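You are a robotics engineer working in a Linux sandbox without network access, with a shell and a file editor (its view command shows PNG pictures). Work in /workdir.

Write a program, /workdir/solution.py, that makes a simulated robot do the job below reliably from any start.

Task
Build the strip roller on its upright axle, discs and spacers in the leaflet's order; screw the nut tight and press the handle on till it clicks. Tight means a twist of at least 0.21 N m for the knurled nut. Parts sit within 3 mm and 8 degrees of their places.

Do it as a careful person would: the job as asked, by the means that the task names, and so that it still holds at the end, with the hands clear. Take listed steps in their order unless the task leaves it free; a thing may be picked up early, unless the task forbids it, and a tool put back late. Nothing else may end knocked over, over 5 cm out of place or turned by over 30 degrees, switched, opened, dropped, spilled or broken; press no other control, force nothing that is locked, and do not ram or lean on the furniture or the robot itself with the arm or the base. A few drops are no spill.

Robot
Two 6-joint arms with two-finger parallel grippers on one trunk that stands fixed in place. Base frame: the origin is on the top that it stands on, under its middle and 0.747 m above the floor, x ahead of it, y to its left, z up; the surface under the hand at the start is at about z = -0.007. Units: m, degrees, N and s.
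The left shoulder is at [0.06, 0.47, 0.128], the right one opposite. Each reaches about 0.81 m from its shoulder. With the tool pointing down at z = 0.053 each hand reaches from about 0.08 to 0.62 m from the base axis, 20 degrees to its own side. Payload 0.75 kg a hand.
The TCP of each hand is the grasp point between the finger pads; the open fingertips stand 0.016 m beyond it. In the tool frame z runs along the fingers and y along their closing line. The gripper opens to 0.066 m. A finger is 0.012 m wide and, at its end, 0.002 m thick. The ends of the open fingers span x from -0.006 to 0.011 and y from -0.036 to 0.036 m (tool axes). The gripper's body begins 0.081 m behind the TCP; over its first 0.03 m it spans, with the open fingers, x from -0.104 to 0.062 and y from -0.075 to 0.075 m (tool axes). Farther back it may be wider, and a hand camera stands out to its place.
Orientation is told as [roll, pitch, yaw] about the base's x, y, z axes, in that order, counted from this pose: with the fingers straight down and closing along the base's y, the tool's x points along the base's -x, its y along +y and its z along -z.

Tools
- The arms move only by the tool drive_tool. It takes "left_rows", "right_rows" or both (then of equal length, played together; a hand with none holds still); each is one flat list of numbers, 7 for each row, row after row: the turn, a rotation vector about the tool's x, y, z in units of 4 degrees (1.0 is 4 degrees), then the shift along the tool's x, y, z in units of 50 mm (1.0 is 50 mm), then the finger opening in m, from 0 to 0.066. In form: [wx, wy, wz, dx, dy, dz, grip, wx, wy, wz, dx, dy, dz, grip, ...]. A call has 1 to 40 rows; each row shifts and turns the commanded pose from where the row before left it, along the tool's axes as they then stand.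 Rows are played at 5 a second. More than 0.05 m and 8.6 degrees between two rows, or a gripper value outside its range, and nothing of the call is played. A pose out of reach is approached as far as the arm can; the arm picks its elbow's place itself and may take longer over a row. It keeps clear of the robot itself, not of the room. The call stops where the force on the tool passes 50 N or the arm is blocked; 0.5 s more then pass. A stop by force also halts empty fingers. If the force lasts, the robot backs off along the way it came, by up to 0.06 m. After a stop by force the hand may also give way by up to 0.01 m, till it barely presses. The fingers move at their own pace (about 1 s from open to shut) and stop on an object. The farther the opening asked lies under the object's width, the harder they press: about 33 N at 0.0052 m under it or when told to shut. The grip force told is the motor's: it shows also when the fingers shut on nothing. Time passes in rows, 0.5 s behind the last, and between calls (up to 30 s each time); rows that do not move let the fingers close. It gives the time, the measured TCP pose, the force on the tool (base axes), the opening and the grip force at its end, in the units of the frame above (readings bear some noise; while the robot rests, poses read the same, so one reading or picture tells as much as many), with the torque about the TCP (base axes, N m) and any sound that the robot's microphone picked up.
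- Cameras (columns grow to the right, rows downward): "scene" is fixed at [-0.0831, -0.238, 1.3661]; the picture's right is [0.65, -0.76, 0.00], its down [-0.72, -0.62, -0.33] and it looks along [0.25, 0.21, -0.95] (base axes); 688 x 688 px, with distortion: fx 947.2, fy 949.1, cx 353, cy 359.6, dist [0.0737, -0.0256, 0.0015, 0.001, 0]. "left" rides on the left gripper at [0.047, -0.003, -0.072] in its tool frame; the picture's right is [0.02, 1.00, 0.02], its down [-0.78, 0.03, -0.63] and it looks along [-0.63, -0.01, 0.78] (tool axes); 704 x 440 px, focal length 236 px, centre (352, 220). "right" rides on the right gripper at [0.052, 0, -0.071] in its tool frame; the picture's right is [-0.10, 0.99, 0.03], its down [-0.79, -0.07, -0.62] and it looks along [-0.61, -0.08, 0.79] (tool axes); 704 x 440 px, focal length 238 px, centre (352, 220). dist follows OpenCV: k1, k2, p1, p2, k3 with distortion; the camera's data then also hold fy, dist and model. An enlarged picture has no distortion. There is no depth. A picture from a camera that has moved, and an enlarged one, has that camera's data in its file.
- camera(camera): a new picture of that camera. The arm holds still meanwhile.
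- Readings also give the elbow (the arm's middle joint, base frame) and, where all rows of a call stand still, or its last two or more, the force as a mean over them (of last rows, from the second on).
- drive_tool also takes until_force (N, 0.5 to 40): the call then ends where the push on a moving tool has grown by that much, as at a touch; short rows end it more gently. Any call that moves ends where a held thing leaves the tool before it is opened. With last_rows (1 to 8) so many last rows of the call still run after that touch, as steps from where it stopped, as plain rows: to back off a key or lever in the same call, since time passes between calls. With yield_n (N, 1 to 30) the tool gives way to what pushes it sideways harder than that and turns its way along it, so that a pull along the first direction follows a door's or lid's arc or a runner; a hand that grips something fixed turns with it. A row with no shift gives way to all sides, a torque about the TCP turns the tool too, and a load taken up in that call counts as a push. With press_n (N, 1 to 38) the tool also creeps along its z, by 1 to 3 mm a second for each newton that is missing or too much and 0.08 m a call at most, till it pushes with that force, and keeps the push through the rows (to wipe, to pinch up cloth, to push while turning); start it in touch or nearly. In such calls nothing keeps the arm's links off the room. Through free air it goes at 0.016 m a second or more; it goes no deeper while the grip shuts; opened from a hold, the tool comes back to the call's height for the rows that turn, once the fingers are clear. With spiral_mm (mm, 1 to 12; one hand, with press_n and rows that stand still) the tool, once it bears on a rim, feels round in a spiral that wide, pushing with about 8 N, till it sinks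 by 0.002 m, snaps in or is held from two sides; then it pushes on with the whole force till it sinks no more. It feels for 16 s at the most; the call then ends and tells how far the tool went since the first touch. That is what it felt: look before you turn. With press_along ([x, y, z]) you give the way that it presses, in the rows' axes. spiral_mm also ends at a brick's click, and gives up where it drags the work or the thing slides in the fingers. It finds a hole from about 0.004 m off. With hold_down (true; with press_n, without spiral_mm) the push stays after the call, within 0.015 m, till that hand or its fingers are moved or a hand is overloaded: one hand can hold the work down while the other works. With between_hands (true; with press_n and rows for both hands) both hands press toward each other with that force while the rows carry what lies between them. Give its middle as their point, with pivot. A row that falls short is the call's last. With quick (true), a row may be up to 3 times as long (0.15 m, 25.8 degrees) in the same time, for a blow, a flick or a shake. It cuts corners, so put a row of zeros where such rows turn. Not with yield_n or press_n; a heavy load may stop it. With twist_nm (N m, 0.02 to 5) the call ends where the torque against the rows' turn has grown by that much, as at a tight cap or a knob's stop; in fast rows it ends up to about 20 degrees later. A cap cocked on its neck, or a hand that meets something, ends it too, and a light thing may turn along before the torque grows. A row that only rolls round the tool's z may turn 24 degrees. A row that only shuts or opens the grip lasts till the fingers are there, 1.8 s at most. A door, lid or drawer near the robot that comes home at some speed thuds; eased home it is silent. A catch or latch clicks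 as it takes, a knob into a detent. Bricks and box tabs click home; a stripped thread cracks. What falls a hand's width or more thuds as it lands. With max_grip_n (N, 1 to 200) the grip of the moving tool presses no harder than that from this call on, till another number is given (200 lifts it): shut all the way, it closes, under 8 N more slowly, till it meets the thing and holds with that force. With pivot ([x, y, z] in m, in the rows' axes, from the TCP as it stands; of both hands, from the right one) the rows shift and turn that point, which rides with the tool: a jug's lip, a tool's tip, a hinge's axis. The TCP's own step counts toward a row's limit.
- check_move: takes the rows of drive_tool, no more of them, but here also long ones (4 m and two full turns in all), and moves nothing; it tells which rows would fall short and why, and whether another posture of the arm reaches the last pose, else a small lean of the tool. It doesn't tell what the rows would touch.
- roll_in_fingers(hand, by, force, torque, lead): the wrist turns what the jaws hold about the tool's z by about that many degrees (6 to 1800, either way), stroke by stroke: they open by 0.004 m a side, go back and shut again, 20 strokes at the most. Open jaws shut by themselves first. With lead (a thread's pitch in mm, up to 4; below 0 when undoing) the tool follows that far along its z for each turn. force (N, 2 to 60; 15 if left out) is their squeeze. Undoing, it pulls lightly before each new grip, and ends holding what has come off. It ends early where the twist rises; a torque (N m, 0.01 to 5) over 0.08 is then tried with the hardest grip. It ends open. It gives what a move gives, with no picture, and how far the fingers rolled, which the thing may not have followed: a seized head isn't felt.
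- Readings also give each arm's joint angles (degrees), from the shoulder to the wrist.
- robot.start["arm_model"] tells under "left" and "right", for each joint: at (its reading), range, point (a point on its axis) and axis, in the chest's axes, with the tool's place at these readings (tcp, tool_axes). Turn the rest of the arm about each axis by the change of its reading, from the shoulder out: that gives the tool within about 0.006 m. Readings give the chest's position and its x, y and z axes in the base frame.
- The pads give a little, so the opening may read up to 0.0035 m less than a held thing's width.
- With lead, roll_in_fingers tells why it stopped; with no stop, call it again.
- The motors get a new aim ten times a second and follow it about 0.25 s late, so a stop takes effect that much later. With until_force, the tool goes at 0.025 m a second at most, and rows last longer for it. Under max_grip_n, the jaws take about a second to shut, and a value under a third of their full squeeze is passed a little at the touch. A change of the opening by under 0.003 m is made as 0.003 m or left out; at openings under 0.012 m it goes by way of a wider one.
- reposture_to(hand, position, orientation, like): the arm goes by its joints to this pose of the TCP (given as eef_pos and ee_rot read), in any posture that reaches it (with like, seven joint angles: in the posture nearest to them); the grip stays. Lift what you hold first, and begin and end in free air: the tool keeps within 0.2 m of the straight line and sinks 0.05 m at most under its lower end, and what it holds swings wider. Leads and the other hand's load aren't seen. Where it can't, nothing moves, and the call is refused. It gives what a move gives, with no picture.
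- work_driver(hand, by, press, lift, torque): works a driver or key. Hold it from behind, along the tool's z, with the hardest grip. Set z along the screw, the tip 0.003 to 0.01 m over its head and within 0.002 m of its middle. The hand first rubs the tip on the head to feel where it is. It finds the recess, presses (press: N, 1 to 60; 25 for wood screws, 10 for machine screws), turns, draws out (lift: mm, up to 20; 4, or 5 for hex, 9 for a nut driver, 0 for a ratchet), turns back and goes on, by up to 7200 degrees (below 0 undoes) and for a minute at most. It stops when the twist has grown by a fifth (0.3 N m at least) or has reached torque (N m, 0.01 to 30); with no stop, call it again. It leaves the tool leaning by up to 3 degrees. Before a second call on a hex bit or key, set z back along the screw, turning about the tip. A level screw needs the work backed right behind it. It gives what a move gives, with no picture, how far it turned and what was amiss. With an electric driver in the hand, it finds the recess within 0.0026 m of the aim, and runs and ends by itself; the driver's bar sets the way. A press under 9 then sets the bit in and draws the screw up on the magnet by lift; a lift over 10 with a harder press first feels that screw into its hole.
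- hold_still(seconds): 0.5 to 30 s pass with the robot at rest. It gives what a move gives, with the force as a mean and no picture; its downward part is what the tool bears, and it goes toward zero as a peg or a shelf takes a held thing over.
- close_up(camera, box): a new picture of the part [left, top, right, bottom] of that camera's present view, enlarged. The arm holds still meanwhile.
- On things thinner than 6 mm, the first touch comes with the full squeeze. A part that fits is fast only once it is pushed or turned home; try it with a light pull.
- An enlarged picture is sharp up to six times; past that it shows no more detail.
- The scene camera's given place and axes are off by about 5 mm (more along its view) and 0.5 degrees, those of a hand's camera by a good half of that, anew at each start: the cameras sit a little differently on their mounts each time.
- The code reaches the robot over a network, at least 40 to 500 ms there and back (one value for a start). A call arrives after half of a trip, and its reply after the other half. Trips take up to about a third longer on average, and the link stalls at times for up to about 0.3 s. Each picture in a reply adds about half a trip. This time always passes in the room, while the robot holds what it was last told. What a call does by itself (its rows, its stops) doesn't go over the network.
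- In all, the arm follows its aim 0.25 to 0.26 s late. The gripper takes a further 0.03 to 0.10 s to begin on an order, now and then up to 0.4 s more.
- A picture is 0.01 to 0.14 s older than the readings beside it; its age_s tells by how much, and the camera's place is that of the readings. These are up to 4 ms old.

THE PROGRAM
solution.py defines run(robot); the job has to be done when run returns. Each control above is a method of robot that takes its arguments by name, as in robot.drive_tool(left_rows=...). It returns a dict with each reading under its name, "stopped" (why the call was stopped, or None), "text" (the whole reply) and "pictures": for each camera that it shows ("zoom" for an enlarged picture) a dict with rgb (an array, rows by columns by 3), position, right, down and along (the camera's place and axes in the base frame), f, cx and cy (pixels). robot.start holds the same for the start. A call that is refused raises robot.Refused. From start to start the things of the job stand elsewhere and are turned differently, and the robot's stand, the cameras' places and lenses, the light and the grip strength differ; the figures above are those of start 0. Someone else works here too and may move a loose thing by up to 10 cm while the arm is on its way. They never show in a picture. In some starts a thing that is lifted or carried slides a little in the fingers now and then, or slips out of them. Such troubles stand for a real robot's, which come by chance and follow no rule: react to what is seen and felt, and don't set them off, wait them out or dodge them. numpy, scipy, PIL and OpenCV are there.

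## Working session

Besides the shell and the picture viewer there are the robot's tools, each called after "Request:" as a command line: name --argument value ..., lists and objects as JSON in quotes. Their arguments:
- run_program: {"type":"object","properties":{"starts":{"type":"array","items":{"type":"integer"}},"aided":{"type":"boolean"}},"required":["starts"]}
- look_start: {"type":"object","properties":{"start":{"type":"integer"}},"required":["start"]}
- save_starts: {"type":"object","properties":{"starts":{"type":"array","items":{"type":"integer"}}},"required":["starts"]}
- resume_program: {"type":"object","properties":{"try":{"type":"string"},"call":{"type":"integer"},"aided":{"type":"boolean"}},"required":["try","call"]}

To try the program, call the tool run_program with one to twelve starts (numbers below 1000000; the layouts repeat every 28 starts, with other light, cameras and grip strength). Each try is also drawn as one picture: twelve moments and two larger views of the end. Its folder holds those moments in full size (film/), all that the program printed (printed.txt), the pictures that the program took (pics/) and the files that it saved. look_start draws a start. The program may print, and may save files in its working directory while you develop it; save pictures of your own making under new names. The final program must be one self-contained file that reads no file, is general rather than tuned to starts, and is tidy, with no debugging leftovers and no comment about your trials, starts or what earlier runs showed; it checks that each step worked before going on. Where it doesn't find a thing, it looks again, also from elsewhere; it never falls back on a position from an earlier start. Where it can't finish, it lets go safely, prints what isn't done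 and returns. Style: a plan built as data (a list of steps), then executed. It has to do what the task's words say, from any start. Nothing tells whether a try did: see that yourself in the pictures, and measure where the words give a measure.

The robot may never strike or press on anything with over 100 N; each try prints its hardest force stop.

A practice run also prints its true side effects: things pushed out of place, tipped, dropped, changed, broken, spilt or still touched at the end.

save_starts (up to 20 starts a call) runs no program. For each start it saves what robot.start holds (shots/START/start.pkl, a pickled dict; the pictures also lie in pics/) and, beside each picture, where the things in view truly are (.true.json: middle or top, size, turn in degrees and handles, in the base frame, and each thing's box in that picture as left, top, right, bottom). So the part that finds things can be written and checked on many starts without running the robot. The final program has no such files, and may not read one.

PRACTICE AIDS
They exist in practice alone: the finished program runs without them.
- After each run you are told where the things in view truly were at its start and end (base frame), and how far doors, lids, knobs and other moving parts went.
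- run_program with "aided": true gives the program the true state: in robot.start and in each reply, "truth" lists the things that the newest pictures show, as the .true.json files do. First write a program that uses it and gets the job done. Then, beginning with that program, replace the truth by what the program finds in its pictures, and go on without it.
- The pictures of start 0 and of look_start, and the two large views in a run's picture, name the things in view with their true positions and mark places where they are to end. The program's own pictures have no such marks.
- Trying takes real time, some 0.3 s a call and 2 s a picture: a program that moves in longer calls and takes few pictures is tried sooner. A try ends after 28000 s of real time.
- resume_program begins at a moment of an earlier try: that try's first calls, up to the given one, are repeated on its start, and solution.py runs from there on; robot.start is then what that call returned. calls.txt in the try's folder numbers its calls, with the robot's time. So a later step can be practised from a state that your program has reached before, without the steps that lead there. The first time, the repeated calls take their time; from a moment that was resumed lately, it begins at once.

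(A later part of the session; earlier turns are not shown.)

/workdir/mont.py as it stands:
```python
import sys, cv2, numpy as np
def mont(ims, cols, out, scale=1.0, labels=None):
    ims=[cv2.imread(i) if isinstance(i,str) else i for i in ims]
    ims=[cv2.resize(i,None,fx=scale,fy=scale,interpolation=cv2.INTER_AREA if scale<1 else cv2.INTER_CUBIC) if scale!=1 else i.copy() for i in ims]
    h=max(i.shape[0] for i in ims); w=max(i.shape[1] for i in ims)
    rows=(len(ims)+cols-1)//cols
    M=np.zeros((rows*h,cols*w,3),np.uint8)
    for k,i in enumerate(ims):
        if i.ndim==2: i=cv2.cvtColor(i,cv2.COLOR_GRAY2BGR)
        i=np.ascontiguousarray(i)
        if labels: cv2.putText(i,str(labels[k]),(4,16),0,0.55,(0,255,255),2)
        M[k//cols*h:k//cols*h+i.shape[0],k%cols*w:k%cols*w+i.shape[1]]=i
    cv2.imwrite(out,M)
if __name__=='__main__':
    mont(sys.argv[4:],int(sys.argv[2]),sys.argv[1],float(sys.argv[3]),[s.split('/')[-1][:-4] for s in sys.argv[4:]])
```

Request:
run_program --starts '[107,108,109,110,111,112,113,114,116,118,119,123]'

```text
start 107: the program ran to its end; ended at 1488 s after 773 calls; force stops 0; side effects: none; picture: runs/031_start107/film.png
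truly, at the start (base frame, m): end collar middle [0.158, 0.065, -0.003], turned 107.0 degrees; fluted disc middle [0.229, 0.185, 0.014], turned -59.0 degrees; wide spacer middle [0.315, -0.269, 0.005], turned -31.0 degrees; fluted disc middle [0.218, 0.262, 0.014], turned 90.0 degrees; narrow spacer middle [0.537, -0.175, -0.001], turned 134.0 degrees; fluted disc middle [0.206, 0.34, 0.014], turned -73.0 degrees; narrow spacer middle [0.355, -0.098, -0.001], turned -88.0 degrees; fluted disc middle [0.309, 0.198, 0.014], turned -64.0 degrees; wide spacer middle [0.459, 0.13, 0.005], turned -172.0 degrees; fluted disc middle [0.299, 0.275, 0.014], turned -75.0 degrees; narrow spacer middle [0.29, -0.055, -0.001], turned -131.0 degrees; fluted disc middle [0.288, 0.35, 0.014], turned 92.0 degrees; narrow spacer middle [0.143, -0.24, -0.001], turned -43.0 degrees; fluted disc middle [0.391, 0.21, 0.014], turned -65.0 degrees; end collar middle [0.584, -0.201, -0.003], turned 78.0 degrees; knurled nut middle [0.283, 0.006, -0.002], turned -6.0 degrees
truly, at the end (base frame, m): end collar middle [0.373, 0.046, 0.078], turned -133.0 degrees; fluted disc middle [0.373, 0.046, 0.132], turned -141.0 degrees; wide spacer middle [0.373, 0.046, 0.165], turned 116.0 degrees; fluted disc middle [0.373, 0.046, 0.18], turned -27.0 degrees; narrow spacer middle [0.373, 0.046, 0.189], turned 78.0 degrees; fluted disc middle [0.373, 0.046, 0.215], turned 22.0 degrees; narrow spacer middle [0.373, 0.046, 0.141], turned -104.0 degrees; fluted disc middle [0.373, 0.046, 0.085], turned -163.0 degrees; fluted disc middle [0.373, 0.046, 0.15], turned -18.0 degrees; fluted disc middle [0.373, 0.046, 0.198], turned 179.0 degrees; fluted disc middle [0.373, 0.046, 0.115], turned 0.0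 degrees; end collar middle [0.373, 0.046, 0.222], turned 41.0 degrees; knurled nut middle [0.373, 0.046, 0.232], turned -43.0 degrees; roller handle middle [0.373, 0.046, 0.272], turned -90.0 degrees; press barrel middle [0.456, -0.406, 0.055], turned -53.0 degrees; sealing ring middle [0.4, -0.491, -0.003], turned -147.0 degrees
The strip roller is built.

start 108: the program ran to its end; ended at 1615 s after 825 calls; force stops 0; side effects: none; picture: runs/031_start108/film.png
truly, at the start (base frame, m): end collar middle [0.164, 0.058, -0.002], turned 57.0 degrees; fluted disc middle [0.274, 0.197, 0.015], turned -63.0 degrees; wide spacer middle [0.304, -0.003, 0.007], turned -102.0 degrees; fluted disc middle [0.273, 0.277, 0.015], turned 55.0 degrees; narrow spacer middle [0.184, -0.122, 0.0], turned 103.0 degrees; fluted disc middle [0.274, 0.356, 0.015], turned 70.0 degrees; narrow spacer middle [0.476, -0.032, 0.0], turned -16.0 degrees; fluted disc middle [0.359, 0.198, 0.015], turned -103.0 degrees; wide spacer middle [0.237, -0.021, 0.007], turned 0.0 degrees; fluted disc middle [0.357, 0.278, 0.015], turned -106.0 degrees; narrow spacer middle [0.186, 0.123, 0.0], turned -53.0 degrees; fluted disc middle [0.354, 0.356, 0.015], turned 101.0 degrees; narrow spacer middle [0.343, -0.079, 0.0], turned -159.0 degrees; fluted disc middle [0.44, 0.198, 0.015], turned 103.0 degrees; end collar middle [0.292, -0.111, -0.002], turned 43.0 degrees; knurled nut middle [0.172, 0.173, 0.0], turned 121.0 degrees
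truly, at the end (base frame, m): end collar middle [0.369, 0.06, 0.226], turned 13.0 degrees; fluted disc middle [0.369, 0.06, 0.135], turned -176.0 degrees; wide spacer middle [0.369, 0.061, 0.102], turned -151.0 degrees; fluted disc middle [0.369, 0.061, 0.183], turned -60.0 degrees; fluted disc middle [0.368, 0.061, 0.219], turned -163.0 degrees; narrow spacer middle [0.369, 0.061, 0.144], turned -44.0 degrees; fluted disc middle [0.369, 0.061, 0.087], turned -170.0 degrees; wide spacer middle [0.369, 0.06, 0.168], turned -29.0 degrees; fluted disc middle [0.369, 0.061, 0.153], turned -49.0 degrees; fluted disc middle [0.369, 0.06, 0.201], turned 171.0 degrees; fluted disc middle [0.369, 0.061, 0.117], turned 173.0 degrees; end collar middle [0.369, 0.061, 0.08], turned 10.0 degrees; knurled nut middle [0.369, 0.061, 0.236], turned -26.0 degrees; roller handle middle [0.369, 0.061, 0.276], turned -89.0 degrees; press barrel middle [0.447, -0.449, 0.051], turned -47.0 degrees; fine sev die middle [0.288, -0.52, -0.001], turned -62.0 degrees
The strip roller is built.

start 109: the program ran to its end; ended at 1538 s after 742 calls; force stops 0; side effects: none; picture: runs/031_start109/film.png
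truly, at the start (base frame, m): end collar middle [0.192, -0.08, -0.006], turned -98.0 degrees; fluted disc middle [0.263, 0.262, 0.009], turned 93.0 degrees; wide spacer middle [0.369, -0.062, 0.001], turned 81.0 degrees; fluted disc middle [0.259, 0.331, 0.009], turned -94.0 degrees; narrow spacer middle [0.238, 0.175, -0.004], turned 34.0 degrees; fluted disc middle [0.259, 0.401, 0.009], turned -92.0 degrees; narrow spacer middle [0.382, 0.019, -0.004], turned 145.0 degrees; fluted disc middle [0.336, 0.263, 0.009], turned 105.0 degrees; wide spacer middle [0.307, -0.203, 0.001], turned 136.0 degrees; fluted disc middle [0.331, 0.334, 0.009], turned -62.0 degrees; narrow spacer middle [0.296, 0.064, -0.004], turned -174.0 degrees; fluted disc middle [0.33, 0.404, 0.009], turned -75.0 degrees; narrow spacer middle [0.177, 0.111, -0.004], turned 21.0 degrees; fluted disc middle [0.408, 0.265, 0.009], turned 87.0 degrees; end collar middle [0.34, 0.177, -0.006], turned -113.0 degrees; knurled nut middle [0.327, -0.026, -0.005], turned -76.0 degrees
truly, at the end (base frame, m): end collar middle [0.392, 0.112, 0.196], turned -38.0 degrees; fluted disc middle [0.391, 0.112, 0.115], turned -30.0 degrees; wide spacer middle [0.391, 0.112, 0.086], turned 50.0 degrees; fluted disc middle [0.392, 0.111, 0.158], turned 144.0 degrees; narrow spacer middle [0.392, 0.111, 0.166], turned -66.0 degrees; fluted disc middle [0.392, 0.111, 0.19], turned 125.0 degrees; fluted disc middle [0.391, 0.112, 0.1], turned -111.0 degrees; wide spacer middle [0.391, 0.112, 0.145], turned 155.0 degrees; fluted disc middle [0.391, 0.112, 0.131], turned -5.0 degrees; fluted disc middle [0.391, 0.112, 0.174], turned -6.0 degrees; narrow spacer middle [0.391, 0.112, 0.182], turned -62.0 degrees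; fluted disc middle [0.392, 0.112, 0.073], turned 150.0 degrees; end collar middle [0.391, 0.112, 0.067], turned -172.0 degrees; knurled nut middle [0.391, 0.112, 0.205], turned 69.0 degrees; roller handle middle [0.391, 0.112, 0.24], turned 83.0 degrees; press barrel middle [0.402, -0.326, 0.048], turned -92.0 degrees
slide on nut: the nut is no longer where it was
The strip roller is built.

start 110: the program ran to its end; ended at 1657 s after 853 calls; force stops 0; side effects: none; picture: runs/031_start110/film.png
truly, at the start (base frame, m): end collar middle [0.442, -0.033, -0.004], turned 155.0 degrees; fluted disc middle [0.247, 0.167, 0.012], turned 66.0 degrees; wide spacer middle [0.265, -0.251, 0.003], turned -31.0 degrees; fluted disc middle [0.258, 0.239, 0.012], turned 74.0 degrees; narrow spacer middle [0.159, -0.05, -0.002], turned -154.0 degrees; fluted disc middle [0.27, 0.313, 0.012], turned 63.0 degrees; narrow spacer middle [0.418, -0.095, -0.002], turned -89.0 degrees; fluted disc middle [0.322, 0.156, 0.012], turned 84.0 degrees; wide spacer middle [0.393, -0.185, 0.003], turned 86.0 degrees; fluted disc middle [0.334, 0.227, 0.012], turned -106.0 degrees; narrow spacer middle [0.485, -0.302, -0.002], turned -112.0 degrees; fluted disc middle [0.346, 0.3, 0.012], turned -130.0 degrees; narrow spacer middle [0.599, -0.258, -0.002], turned 79.0 degrees; fluted disc middle [0.398, 0.143, 0.012], turned -116.0 degrees; end collar middle [0.428, 0.06, -0.004], turned 158.0 degrees; knurled nut middle [0.226, -0.106, -0.003], turned -153.0 degrees
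truly, at the end (base frame, m): end collar middle [0.356, 0.009, 0.207], turned -26.0 degrees; fluted disc middle [0.357, 0.009, 0.123], turned 42.0 degrees; wide spacer middle [0.356, 0.009, 0.153], turned -142.0 degrees; fluted disc middle [0.356, 0.009, 0.167], turned -43.0 degrees; fluted disc middle [0.356, 0.009, 0.2], turned -71.0 degrees; narrow spacer middle [0.357, 0.009, 0.114], turned -125.0 degrees; fluted disc middle [0.356, 0.009, 0.106], turned 12.0 degrees; wide spacer middle [0.356, 0.009, 0.092], turned 4.0 degrees; fluted disc middle [0.356, 0.009, 0.139], turned -42.0 degrees; fluted disc middle [0.357, 0.009, 0.184], turned -58.0 degrees; fluted disc middle [0.356, 0.009, 0.078], turned -41.0 degrees; end collar middle [0.356, 0.009, 0.072], turned -139.0 degrees; knurled nut middle [0.356, 0.009, 0.216], turned -82.0 degrees; roller handle middle [0.356, 0.009, 0.253], turned 178.0 degrees; press barrel middle [0.421, -0.502, 0.052], turned -77.0 degrees; sealing ring middle [0.318, -0.551, -0.005], turned -61.0 degrees
slide on narrow spacer: the narrow spacer did not go over the axle's tip
slide on nut: the nut is no longer where it was
The strip roller is built.

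start 111: the program ran to its end; ended at 1579 s after 820 calls; force stops 0; side effects: none; picture: runs/031_start111/film.png
truly, at the start (base frame, m): end collar middle [0.469, 0.077, -0.003], turned 172.0 degrees; fluted disc middle [0.238, 0.144, 0.014], turned -70.0 degrees; wide spacer middle [0.119, -0.014, 0.006], turned -70.0 degrees; fluted disc middle [0.242, 0.221, 0.014], turned 72.0 degrees; narrow spacer middle [0.27, -0.091, -0.001], turned 53.0 degrees; fluted disc middle [0.249, 0.297, 0.014], turned -102.0 degrees; narrow spacer middle [0.249, -0.199, -0.001], turned -77.0 degrees; fluted disc middle [0.321, 0.139, 0.014], turned -76.0 degrees; wide spacer middle [0.124, -0.285, 0.006], turned 157.0 degrees; fluted disc middle [0.325, 0.215, 0.014], turned 85.0 degrees; narrow spacer middle [0.208, -0.131, -0.001], turned -57.0 degrees; fluted disc middle [0.329, 0.293, 0.014], turned -87.0 degrees; narrow spacer middle [0.392, -0.299, -0.001], turned -177.0 degrees; fluted disc middle [0.4, 0.136, 0.014], turned 103.0 degrees; end collar middle [0.35, 0.061, -0.003], turned -115.0 degrees; knurled nut middle [0.38, -0.228, -0.001], turned 137.0 degrees
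truly, at the end (base frame, m): end collar middle [0.371, -0.017, 0.221], turned 134.0 degrees; fluted disc middle [0.371, -0.018, 0.132], turned -79.0 degrees; wide spacer middle [0.371, -0.018, 0.1], turned 171.0 degrees; fluted disc middle [0.371, -0.018, 0.179], turned -44.0 degrees; fluted disc middle [0.371, -0.017, 0.214], turned 0.0 degrees; narrow spacer middle [0.371, -0.017, 0.188], turned 24.0 degrees; fluted disc middle [0.371, -0.018, 0.115], turned -104.0 degrees; wide spacer middle [0.371, -0.017, 0.164], turned -113.0 degrees; fluted disc middle [0.371, -0.018, 0.15], turned -142.0 degrees; fluted disc middle [0.371, -0.017, 0.197], turned -4.0 degrees; narrow spacer middle [0.371, -0.017, 0.206], turned 106.0 degrees; fluted disc middle [0.371, -0.018, 0.085], turned -178.0 degrees; end collar middle [0.371, -0.018, 0.078], turned -81.0 degrees; knurled nut middle [0.371, -0.018, 0.231], turned 96.0 degrees; roller handle middle [0.371, -0.018, 0.271], turned -173.0 degrees; star die middle [0.345, -0.484, -0.001], turned -73.0 degrees
The strip roller is built.

start 112: the program ran to its end; ended at 1621 s after 842 calls; force stops 0; side effects: none; picture: runs/031_start112/film.png
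truly, at the start (base frame, m): end collar middle [0.306, -0.065, -0.003], turned 25.0 degrees; fluted disc middle [0.249, 0.217, 0.014], turned 71.0 degrees; wide spacer middle [0.467, -0.253, 0.005], turned 122.0 degrees; fluted disc middle [0.263, 0.29, 0.014], turned -88.0 degrees; narrow spacer middle [0.446, 0.097, -0.001], turned 154.0 degrees; fluted disc middle [0.279, 0.368, 0.014], turned -89.0 degrees; narrow spacer middle [0.45, -0.025, -0.001], turned 50.0 degrees; fluted disc middle [0.327, 0.2, 0.014], turned 87.0 degrees; wide spacer middle [0.252, -0.228, 0.005], turned -4.0 degrees; fluted disc middle [0.34, 0.274, 0.014], turned 99.0 degrees; narrow spacer middle [0.216, 0.061, -0.001], turned -140.0 degrees; fluted disc middle [0.355, 0.35, 0.014], turned -86.0 degrees; narrow spacer middle [0.321, -0.25, -0.001], turned -95.0 degrees; fluted disc middle [0.404, 0.185, 0.014], turned 76.0 degrees; end collar middle [0.423, -0.194, -0.003], turned 82.0 degrees; knurled nut middle [0.128, -0.086, -0.002], turned 156.0 degrees
truly, at the end (base frame, m): end collar middle [0.342, 0.037, 0.076], turned -69.0 degrees; fluted disc middle [0.343, 0.038, 0.13], turned -47.0 degrees; wide spacer middle [0.342, 0.037, 0.162], turned 39.0 degrees; fluted disc middle [0.342, 0.037, 0.176], turned 137.0 degrees; fluted disc middle [0.342, 0.037, 0.211], turned 135.0 degrees; fluted disc middle [0.342, 0.038, 0.112], turned 122.0 degrees; wide spacer middle [0.342, 0.038, 0.098], turned 122.0 degrees; fluted disc middle [0.342, 0.037, 0.147], turned 165.0 degrees; narrow spacer middle [0.342, 0.037, 0.185], turned -96.0 degrees; fluted disc middle [0.342, 0.037, 0.194], turned -22.0 degrees; narrow spacer middle [0.342, 0.037, 0.202], turned 41.0 degrees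; fluted disc middle [0.343, 0.038, 0.083], turned 134.0 degrees; end collar middle [0.343, 0.037, 0.218], turned -154.0 degrees; knurled nut middle [0.342, 0.038, 0.227], turned 26.0 degrees; roller handle middle [0.342, 0.038, 0.266], turned 179.0 degrees; press barrel middle [0.437, -0.399, 0.051], turned -129.0 degrees
slide on handle: the handle is no longer where it was
The strip roller is built.

start 113: the program ran to its end; ended at 1568 s after 901 calls; force stops 0; side effects: none; picture: runs/031_start113/film.png
truly, at the start (base frame, m): end collar middle [0.183, 0.09, -0.001], turned -63.0 degrees; fluted disc middle [0.308, 0.199, 0.016], turned -67.0 degrees; wide spacer middle [0.36, -0.068, 0.007], turned -22.0 degrees; fluted disc middle [0.307, 0.272, 0.016], turned -96.0 degrees; narrow spacer middle [0.301, -0.069, 0.001], turned 180.0 degrees; fluted disc middle [0.304, 0.348, 0.016], turned 87.0 degrees; narrow spacer middle [0.152, -0.129, 0.001], turned 163.0 degrees; fluted disc middle [0.386, 0.2, 0.016], turned 82.0 degrees; wide spacer middle [0.363, -0.014, 0.007], turned 31.0 degrees; fluted disc middle [0.382, 0.275, 0.016], turned 57.0 degrees; narrow spacer middle [0.399, -0.146, 0.001], turned -140.0 degrees; fluted disc middle [0.381, 0.348, 0.016], turned 95.0 degrees; narrow spacer middle [0.202, 0.23, 0.001], turned 24.0 degrees; fluted disc middle [0.463, 0.202, 0.016], turned 109.0 degrees; end collar middle [0.501, -0.276, -0.001], turned -58.0 degrees; knurled nut middle [0.46, 0.107, 0.001], turned -142.0 degrees
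truly, at the end (base frame, m): end collar middle [0.342, 0.08, 0.077], turned -146.0 degrees; fluted disc middle [0.342, 0.08, 0.083], turned -29.0 degrees; wide spacer middle [0.342, 0.08, 0.098], turned -109.0 degrees; fluted disc middle [0.342, 0.08, 0.146], turned 161.0 degrees; narrow spacer middle [0.342, 0.08, 0.12], turned -159.0 degrees; fluted disc middle [0.341, 0.08, 0.208], turned -47.0 degrees; fluted disc middle [0.342, 0.08, 0.112], turned 110.0 degrees; wide spacer middle [0.342, 0.08, 0.16], turned -9.0 degrees; fluted disc middle [0.342, 0.08, 0.174], turned 114.0 degrees; narrow spacer middle [0.341, 0.08, 0.183], turned -144.0 degrees; fluted disc middle [0.341, 0.08, 0.191], turned 163.0 degrees; fluted disc middle [0.342, 0.08, 0.129], turned 47.0 degrees; end collar middle [0.341, 0.08, 0.214], turned 72.0 degrees; knurled nut middle [0.342, 0.08, 0.224], turned 47.0 degrees; roller handle middle [0.342, 0.08, 0.262], turned -87.0 degrees; press barrel middle [0.433, -0.409, 0.058], turned -75.0 degrees
slide on wide spacer: the wide spacer is no longer where it was
slide on wide spacer: the wide spacer is no longer where it was
slide on wide spacer: the wide spacer is no longer where it was
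slide on narrow spacer: the narrow spacer is no longer where it was
slide on wide spacer: the fingers did not get around the wide spacer
The strip roller is built.

start 114: the program ran to its end; ended at 1642 s after 796 calls; force stops 0; side effects: none; picture: runs/031_start114/film.png
truly, at the start (base frame, m): end collar middle [0.327, 0.125, 0.004], turned -78.0 degrees; fluted disc middle [0.34, 0.299, 0.019], turned 68.0 degrees; wide spacer middle [0.385, 0.076, 0.011], turned 49.0 degrees; fluted disc middle [0.339, 0.369, 0.019], turned 95.0 degrees; narrow spacer middle [0.474, 0.081, 0.005], turned -80.0 degrees; fluted disc middle [0.34, 0.441, 0.019], turned 59.0 degrees; narrow spacer middle [0.359, -0.029, 0.005], turned -150.0 degrees; fluted disc middle [0.415, 0.3, 0.019], turned -90.0 degrees; wide spacer middle [0.479, 0.195, 0.011], turned 81.0 degrees; fluted disc middle [0.414, 0.37, 0.019], turned -95.0 degrees; narrow spacer middle [0.415, -0.026, 0.005], turned -147.0 degrees; fluted disc middle [0.411, 0.441, 0.019], turned 95.0 degrees; narrow spacer middle [0.173, 0.087, 0.005], turned 161.0 degrees; fluted disc middle [0.489, 0.3, 0.019], turned -90.0 degrees; end collar middle [0.186, 0.285, 0.004], turned -2.0 degrees; knurled nut middle [0.347, -0.122, 0.005], turned -46.0 degrees
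truly, at the end (base frame, m): end collar middle [0.389, 0.193, 0.077], turned -153.0 degrees; fluted disc middle [0.389, 0.193, 0.11], turned 125.0 degrees; wide spacer middle [0.389, 0.194, 0.097], turned 5.0 degrees; fluted disc middle [0.389, 0.194, 0.169], turned -33.0 degrees; narrow spacer middle [0.388, 0.194, 0.118], turned -126.0 degrees; fluted disc middle [0.389, 0.194, 0.201], turned -70.0 degrees; narrow spacer middle [0.389, 0.194, 0.177], turned -98.0 degrees; fluted disc middle [0.389, 0.194, 0.083], turned -66.0 degrees; wide spacer middle [0.389, 0.194, 0.156], turned -104.0 degrees; fluted disc middle [0.389, 0.193, 0.142], turned -22.0 degrees; narrow spacer middle [0.389, 0.194, 0.134], turned -164.0 degrees; fluted disc middle [0.389, 0.194, 0.185], turned 163.0 degrees; narrow spacer middle [0.389, 0.194, 0.193], turned -70.0 degrees; fluted disc middle [0.389, 0.194, 0.126], turned -149.0 degrees; end collar middle [0.389, 0.194, 0.207], turned -90.0 degrees; knurled nut middle [0.389, 0.194, 0.216], turned 132.0 degrees
slide on handle: the handle did not go over the axle's tip
slide on handle: the handle did not go over the axle's tip
The strip roller is built.

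start 116: the program ran to its end; ended at 1439 s after 791 calls; force stops 0; side effects: none; picture: runs/031_start116/film.png
truly, at the start (base frame, m): end collar middle [0.455, 0.16, -0.002], turned -134.0 degrees; fluted disc middle [0.214, 0.237, 0.013], turned -91.0 degrees; wide spacer middle [0.402, 0.032, 0.005], turned -156.0 degrees; fluted disc middle [0.216, 0.309, 0.013], turned -114.0 degrees; narrow spacer middle [0.353, -0.016, -0.001], turned -168.0 degrees; fluted disc middle [0.219, 0.38, 0.013], turned -87.0 degrees; narrow spacer middle [0.291, 0.137, -0.001], turned 50.0 degrees; fluted disc middle [0.288, 0.236, 0.013], turned 75.0 degrees; wide spacer middle [0.261, -0.06, 0.005], turned -78.0 degrees; fluted disc middle [0.292, 0.307, 0.013], turned 95.0 degrees; narrow spacer middle [0.127, -0.174, -0.001], turned 145.0 degrees; fluted disc middle [0.293, 0.378, 0.013], turned 95.0 degrees; narrow spacer middle [0.383, -0.1, -0.001], turned -124.0 degrees; fluted disc middle [0.362, 0.234, 0.013], turned 108.0 degrees; end collar middle [0.442, -0.219, -0.002], turned -85.0 degrees; knurled nut middle [0.502, -0.139, -0.001], turned -61.0 degrees
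truly, at the end (base frame, m): end collar middle [0.378, 0.114, 0.071], turned -64.0 degrees; fluted disc middle [0.378, 0.114, 0.121], turned 156.0 degrees; wide spacer middle [0.378, 0.113, 0.091], turned 147.0 degrees; fluted disc middle [0.378, 0.114, 0.164], turned 137.0 degrees; fluted disc middle [0.378, 0.113, 0.196], turned 143.0 degrees; fluted disc middle [0.378, 0.113, 0.105], turned 147.0 degrees; wide spacer middle [0.378, 0.113, 0.15], turned -97.0 degrees; fluted disc middle [0.378, 0.114, 0.137], turned -54.0 degrees; fluted disc middle [0.378, 0.114, 0.18], turned 176.0 degrees; narrow spacer middle [0.378, 0.113, 0.172], turned -129.0 degrees; fluted disc middle [0.378, 0.114, 0.077], turned -162.0 degrees; end collar middle [0.378, 0.113, 0.202], turned -98.0 degrees; knurled nut middle [0.378, 0.114, 0.211], turned 177.0 degrees; roller handle middle [0.378, 0.114, 0.247], turned 174.0 degrees; press barrel middle [0.432, -0.398, 0.05], turned -130.0 degrees; sealing ring middle [0.321, -0.443, -0.002], turned -112.0 degrees
The strip roller is built.

start 118: the program ran to its end; ended at 1459 s after 813 calls; force stops 0; side effects: none; picture: runs/031_start118/film.png
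truly, at the start (base frame, m): end collar middle [0.294, -0.223, 0.001], turned 50.0 degrees; fluted disc middle [0.229, 0.117, 0.018], turned 80.0 degrees; wide spacer middle [0.363, -0.269, 0.009], turned 146.0 degrees; fluted disc middle [0.23, 0.194, 0.018], turned -97.0 degrees; narrow spacer middle [0.318, -0.357, 0.003], turned 89.0 degrees; fluted disc middle [0.232, 0.272, 0.018], turned 90.0 degrees; narrow spacer middle [0.208, -0.257, 0.003], turned 31.0 degrees; fluted disc middle [0.309, 0.116, 0.018], turned -93.0 degrees; wide spacer middle [0.423, -0.054, 0.009], turned -176.0 degrees; fluted disc middle [0.313, 0.194, 0.018], turned -80.0 degrees; narrow spacer middle [0.338, -0.161, 0.003], turned -126.0 degrees; fluted disc middle [0.314, 0.27, 0.018], turned -94.0 degrees; narrow spacer middle [0.237, -0.005, 0.003], turned -122.0 degrees; fluted disc middle [0.391, 0.116, 0.018], turned -114.0 degrees; end collar middle [0.274, -0.097, 0.001], turned -159.0 degrees; knurled nut middle [0.139, 0.0, 0.002], turned -54.0 degrees
truly, at the end (base frame, m): end collar middle [0.348, -0.028, 0.223], turned 156.0 degrees; fluted disc middle [0.348, -0.028, 0.135], turned 30.0 degrees; wide spacer middle [0.348, -0.027, 0.167], turned 94.0 degrees; fluted disc middle [0.348, -0.028, 0.182], turned -120.0 degrees; fluted disc middle [0.348, -0.028, 0.217], turned -45.0 degrees; fluted disc middle [0.348, -0.028, 0.088], turned -72.0 degrees; wide spacer middle [0.348, -0.028, 0.102], turned 83.0 degrees; fluted disc middle [0.348, -0.028, 0.152], turned 108.0 degrees; fluted disc middle [0.348, -0.028, 0.199], turned -7.0 degrees; fluted disc middle [0.348, -0.027, 0.117], turned -23.0 degrees; knurled nut middle [0.348, -0.028, 0.233], turned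 38.0 degrees; roller handle middle [0.348, -0.028, 0.273], turned -177.0 degrees; press barrel middle [0.482, -0.458, 0.06], turned -81.0 degrees; press lid middle [0.387, -0.43, 0.006], turned -120.0 degrees; star die middle [0.255, -0.477, 0.002], turned -79.0 degrees; sealing ring middle [0.317, -0.578, 0.001], turned -40.0 degrees
The strip roller is built.

start 119: the program ran to its end; ended at 1764 s after 851 calls; force stops 0; side effects: none; picture: runs/031_start119/film.png
truly, at the start (base frame, m): end collar middle [0.151, 0.129, -0.002], turned 24.0 degrees; fluted disc middle [0.3, 0.177, 0.014], turned -94.0 degrees; wide spacer middle [0.395, -0.256, 0.006], turned -82.0 degrees; fluted disc middle [0.298, 0.248, 0.014], turned 115.0 degrees; narrow spacer middle [0.346, 0.12, 0.0], turned -121.0 degrees; fluted disc middle [0.294, 0.32, 0.014], turned 80.0 degrees; narrow spacer middle [0.295, -0.016, 0.0], turned -162.0 degrees; fluted disc middle [0.371, 0.181, 0.014], turned -79.0 degrees; wide spacer middle [0.323, -0.115, 0.006], turned -171.0 degrees; fluted disc middle [0.37, 0.252, 0.014], turned -80.0 degrees; narrow spacer middle [0.177, -0.135, 0.0], turned -30.0 degrees; fluted disc middle [0.368, 0.32, 0.014], turned -71.0 degrees; narrow spacer middle [0.241, -0.251, 0.0], turned -13.0 degrees; fluted disc middle [0.446, 0.184, 0.014], turned 96.0 degrees; end collar middle [0.298, 0.057, -0.002], turned 5.0 degrees; knurled nut middle [0.502, -0.168, 0.0], turned -162.0 degrees
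truly, at the end (base frame, m): end collar middle [0.37, 0.034, 0.2], turned 42.0 degrees; fluted disc middle [0.37, 0.035, 0.104], turned 178.0 degrees; wide spacer middle [0.37, 0.035, 0.149], turned -176.0 degrees; fluted disc middle [0.37, 0.035, 0.163], turned -5.0 degrees; narrow spacer middle [0.37, 0.035, 0.112], turned -71.0 degrees; fluted disc middle [0.37, 0.035, 0.194], turned 157.0 degrees; narrow spacer middle [0.37, 0.035, 0.128], turned 165.0 degrees; fluted disc middle [0.37, 0.035, 0.077], turned 75.0 degrees; wide spacer middle [0.37, 0.035, 0.091], turned 178.0 degrees; fluted disc middle [0.37, 0.035, 0.136], turned -25.0 degrees; narrow spacer middle [0.37, 0.035, 0.171], turned -41.0 degrees; fluted disc middle [0.37, 0.035, 0.179], turned -1.0 degrees; narrow spacer middle [0.37, 0.035, 0.186], turned 103.0 degrees; fluted disc middle [0.37, 0.035, 0.12], turned 119.0 degrees; end collar middle [0.37, 0.035, 0.071], turned 70.0 degrees; knurled nut middle [0.37, 0.035, 0.209], turned 55.0 degrees
slide on nut: the nut did not go over the axle's tip
slide on handle: the handle is no longer where it was
slide on handle: the handle did not go over the axle's tip
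The strip roller is built.

start 123: the program ran to its end; ended at 1600 s after 806 calls; force stops 0; side effects: none; picture: runs/031_start123/film.png
truly, at the start (base frame, m): end collar middle [0.225, -0.245, 0.003], turned 86.0 degrees; fluted disc middle [0.241, 0.153, 0.02], turned 96.0 degrees; wide spacer middle [0.404, -0.188, 0.011], turned 3.0 degrees; fluted disc middle [0.257, 0.23, 0.02], turned 68.0 degrees; narrow spacer middle [0.244, -0.155, 0.005], turned -97.0 degrees; fluted disc middle [0.273, 0.306, 0.02], turned -116.0 degrees; narrow spacer middle [0.087, -0.305, 0.005], turned 38.0 degrees; fluted disc middle [0.323, 0.139, 0.02], turned -118.0 degrees; wide spacer middle [0.191, -0.041, 0.011], turned -35.0 degrees; fluted disc middle [0.336, 0.215, 0.02], turned 54.0 degrees; narrow spacer middle [0.246, 0.001, 0.005], turned 24.0 degrees; fluted disc middle [0.354, 0.291, 0.02], turned 74.0 degrees; narrow spacer middle [0.408, -0.121, 0.005], turned -61.0 degrees; fluted disc middle [0.401, 0.122, 0.02], turned 74.0 degrees; end collar middle [0.395, -0.322, 0.003], turned 91.0 degrees; knurled nut middle [0.407, -0.062, 0.004], turned 138.0 degrees
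truly, at the end (base frame, m): end collar middle [0.342, -0.015, 0.084], turned -23.0 degrees; fluted disc middle [0.343, -0.015, 0.139], turned 88.0 degrees; wide spacer middle [0.342, -0.016, 0.172], turned -75.0 degrees; fluted disc middle [0.342, -0.015, 0.187], turned -59.0 degrees; narrow spacer middle [0.342, -0.016, 0.196], turned -113.0 degrees; fluted disc middle [0.343, -0.016, 0.222], turned -46.0 degrees; narrow spacer middle [0.343, -0.016, 0.214], turned -100.0 degrees; fluted disc middle [0.343, -0.016, 0.121], turned 168.0 degrees; wide spacer middle [0.343, -0.016, 0.106], turned -67.0 degrees; fluted disc middle [0.343, -0.015, 0.157], turned -112.0 degrees; narrow spacer middle [0.342, -0.016, 0.13], turned 46.0 degrees; fluted disc middle [0.343, -0.016, 0.205], turned 159.0 degrees; fluted disc middle [0.343, -0.015, 0.091], turned 111.0 degrees; end collar middle [0.343, -0.016, 0.229], turned -139.0 degrees; knurled nut middle [0.343, -0.015, 0.239], turned 35.0 degrees; roller handle middle [0.343, -0.015, 0.279], turned -83.0 degrees
The strip roller is built.
```

View /workdir/runs/031_start114/film.png

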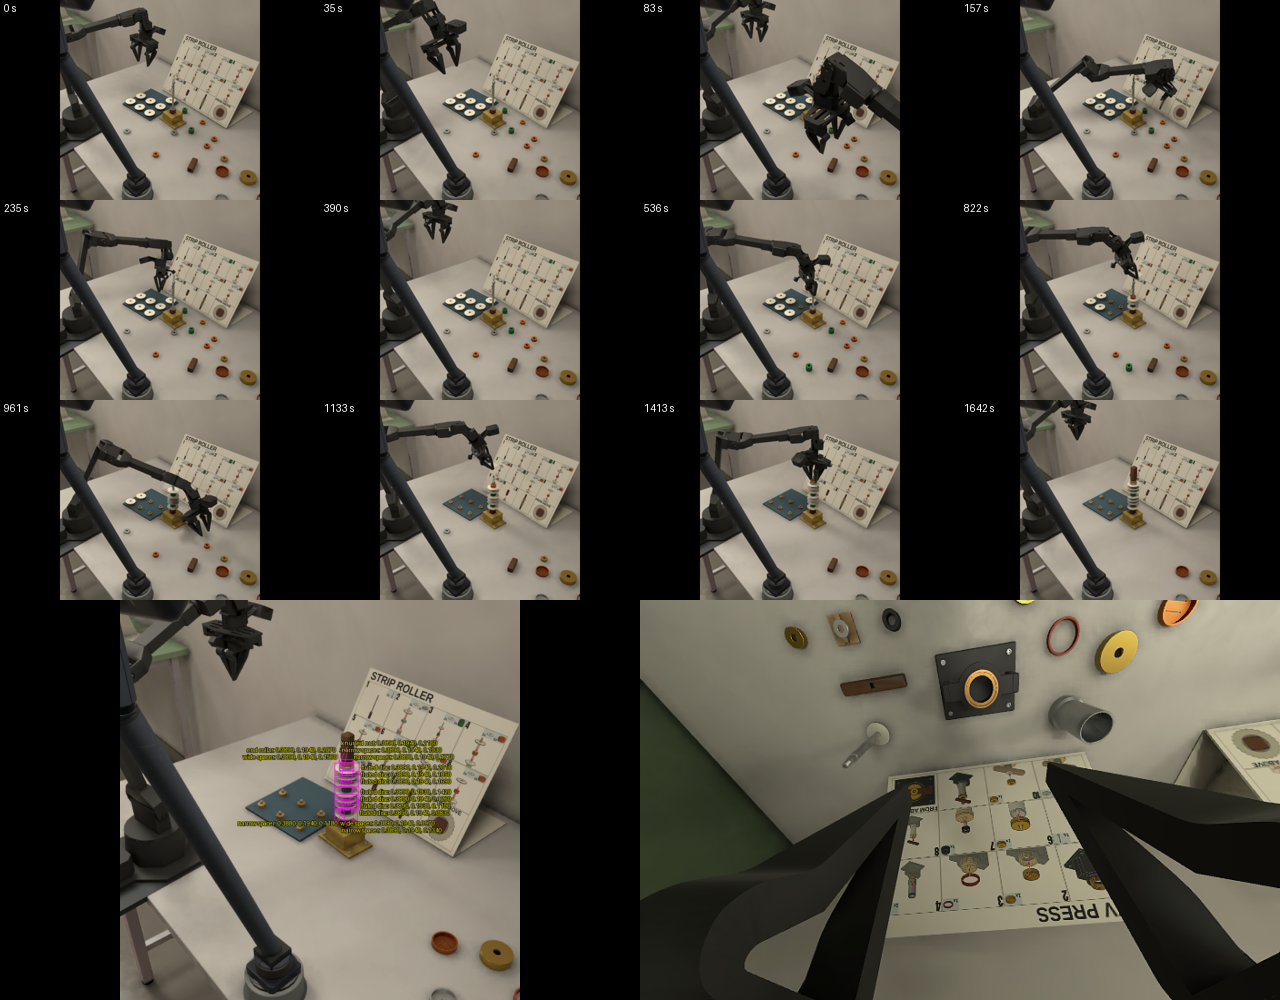

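View /workdir/runs/031_start119/film.png

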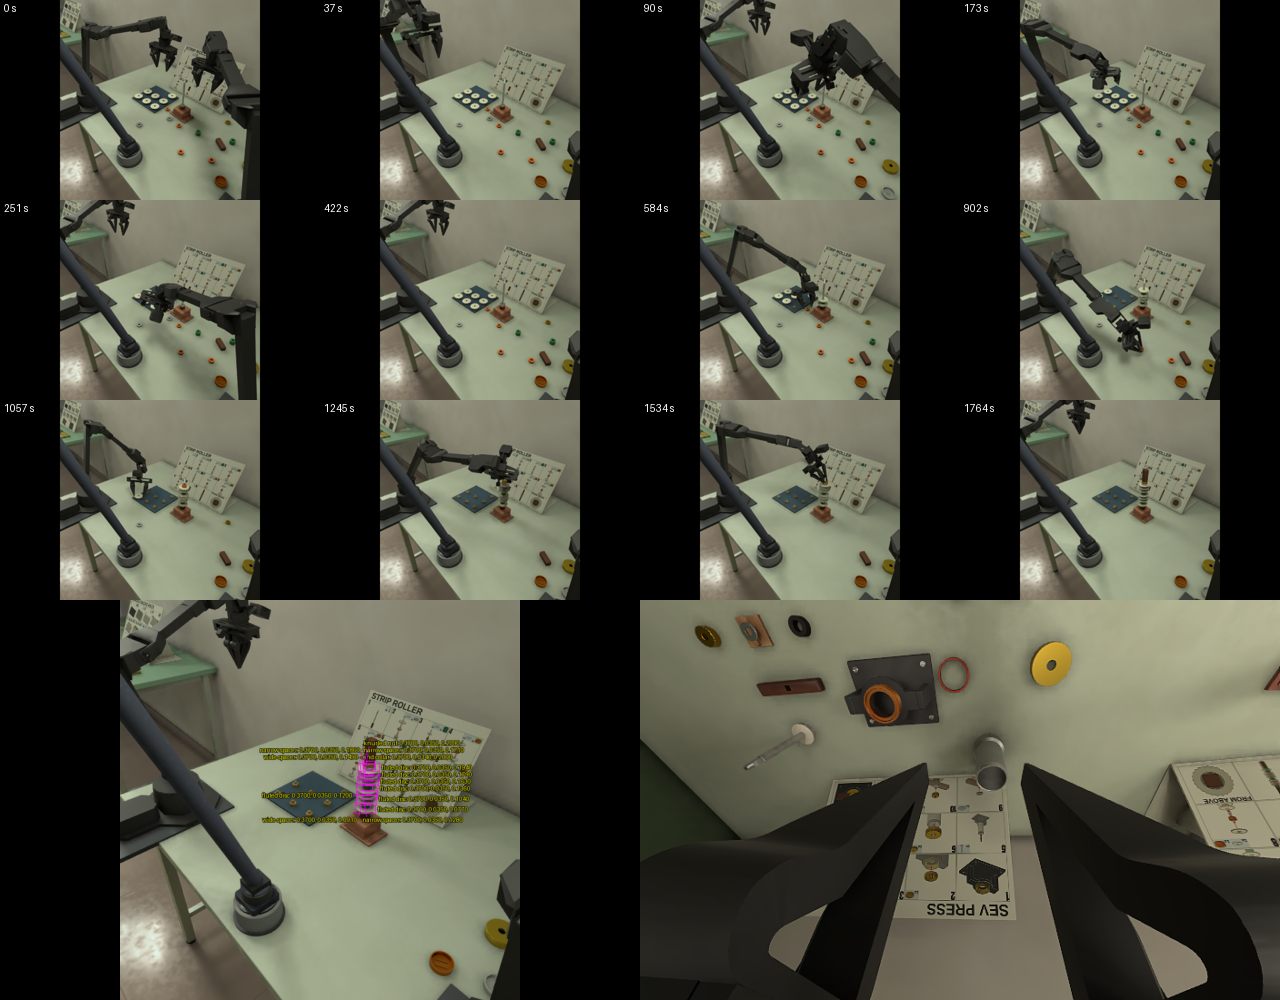

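```bash
cd /workdir && ls runs/031_start114 runs/031_start114/film && cat runs/031_start114/printed.txt && tail -70 runs/031_start114/calls.txt | cut -c1-220
```

```text
runs/031_start114:
calls.txt
film
film.png
pics
printed.txt
solution.py

runs/031_start114/film:
00_0s.png
01_35s.png
02_83s.png
03_157s.png
04_235s.png
05_390s.png
06_536s.png
07_822s.png
08_961s.png
09_1133s.png
10_1413s.png
11_1642s.png
slide on handle: the handle did not go over the axle's tip
slide on handle: the handle did not go over the axle's tip
The strip roller is built.
727 1531.0 s drive_tool
728 1531.4 s close_up
729 1533.7 s drive_tool
730 1535.3 s drive_tool
731 1536.8 s drive_tool
732 1538.2 s drive_tool
733 1539.7 s drive_tool
734 1541.1 s drive_tool
735 1542.5 s drive_tool
736 1543.6 s drive_tool
737 1544.7 s drive_tool
738 1545.9 s drive_tool
739 1546.3 s close_up
740 1548.1 s drive_tool
741 1550.3 s drive_tool
742 1552.4 s drive_tool
743 1552.7 s close_up
744 1562.0 s drive_tool
745 1563.8 s drive_tool
746 1564.1 s close_up
747 1567.1 s drive_tool
748 1567.4 s close_up
749 1569.5 s drive_tool
750 1569.8 s close_up
751 1571.7 s drive_tool
752 1572.7 s drive_tool
753 1573.8 s drive_tool
754 1574.8 s drive_tool
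755 1577.2 s drive_tool
756 1577.6 s close_up
757 1579.1 s drive_tool
758 1580.3 s drive_tool
759 1582.5 s drive_tool
760 1582.8 s close_up
761 1585.6 s drive_tool
762 1586.0 s close_up
763 1588.9 s drive_tool
764 1589.3 s close_up
765 1591.4 s drive_tool
766 1591.8 s close_up
767 1593.6 s drive_tool
768 1595.9 s drive_tool
769 1596.2 s close_up
770 1597.6 s drive_tool
771 1598.9 s drive_tool
772 1601.1 s drive_tool
773 1601.5 s close_up
774 1604.2 s drive_tool
775 1604.6 s close_up
776 1607.5 s drive_tool
777 1607.9 s close_up
778 1609.9 s drive_tool
779 1610.3 s close_up
780 1612.1 s drive_tool
781 1613.1 s drive_tool
782 1614.6 s drive_tool
783 1617.0 s drive_tool
784 1617.4 s close_up
785 1619.2 s drive_tool
786 1620.5 s drive_tool
787 1621.9 s drive_tool
788 1624.2 s drive_tool
789 1624.5 s close_up
790 1630.8 s drive_tool
791 1632.7 s drive_tool
792 1634.8 s drive_tool
793 1636.0 s drive_tool
794 1637.1 s drive_tool
795 1638.9 s drive_tool
796 1642.2 s drive_tool
```

```bash
cd /workdir && cat src/p8.py | grep -v "#DBG"
```

```text
cat: src/p8.py: No such file or directory
```

```bash
cd /workdir && cat t63.py; ls runs/031_start114/pics | tail -50; cat build.sh; cat xf.py
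```

```text
"""t63.py RUN lo hi cols : montage of a run's own pictures by order index"""
import sys,glob,cv2
from mont import mont
run,lo,hi,cols=sys.argv[1],*map(int,sys.argv[2:5])
F=sorted(glob.glob(f'runs/{run}/pics/*.png'),key=lambda f:int(f.split('/')[-1].split('_')[0]))
print(len(F))
mont([cv2.resize(cv2.imread(f),(704,440)) for f in F[lo:hi]],cols,'v/a.png',2.0/cols,['%d'%k for k in range(lo,hi)][:len(F)-lo])
715_zoom.json
715_zoom.png
724_zoom.json
724_zoom.png
738_zoom.json
738_zoom.png
755_zoom.json
755_zoom.png
769_zoom.json
769_zoom.png
776_zoom.json
776_zoom.png
785_zoom.json
785_zoom.png
787_zoom.json
787_zoom.png
798_zoom.json
798_zoom.png
802_zoom.json
802_zoom.png
805_zoom.json
805_zoom.png
808_zoom.json
808_zoom.png
810_zoom.json
810_zoom.png
816_zoom.json
816_zoom.png
820_zoom.json
820_zoom.png
822_zoom.json
822_zoom.png
824_zoom.json
824_zoom.png
826_zoom.json
826_zoom.png
829_zoom.json
829_zoom.png
833_zoom.json
833_zoom.png
835_zoom.json
835_zoom.png
837_zoom.json
837_zoom.png
839_zoom.json
839_zoom.png
844_zoom.json
844_zoom.png
849_zoom.json
849_zoom.png
#!/bin/sh
cd /workdir && cat src/p*.py | grep -v '#DBG$' > sol.py && cat src/p*.py dbg.py $1 > solution.py && python3 -m py_compile solution.py sol.py

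_run=run
def run(robot):
    t=time.time()
    try: _run(Rec(robot))
    except Exception: say('CRASH',traceback.format_exc()[-900:]); raise
    say('finished',time.time()-t,time.process_time())
```

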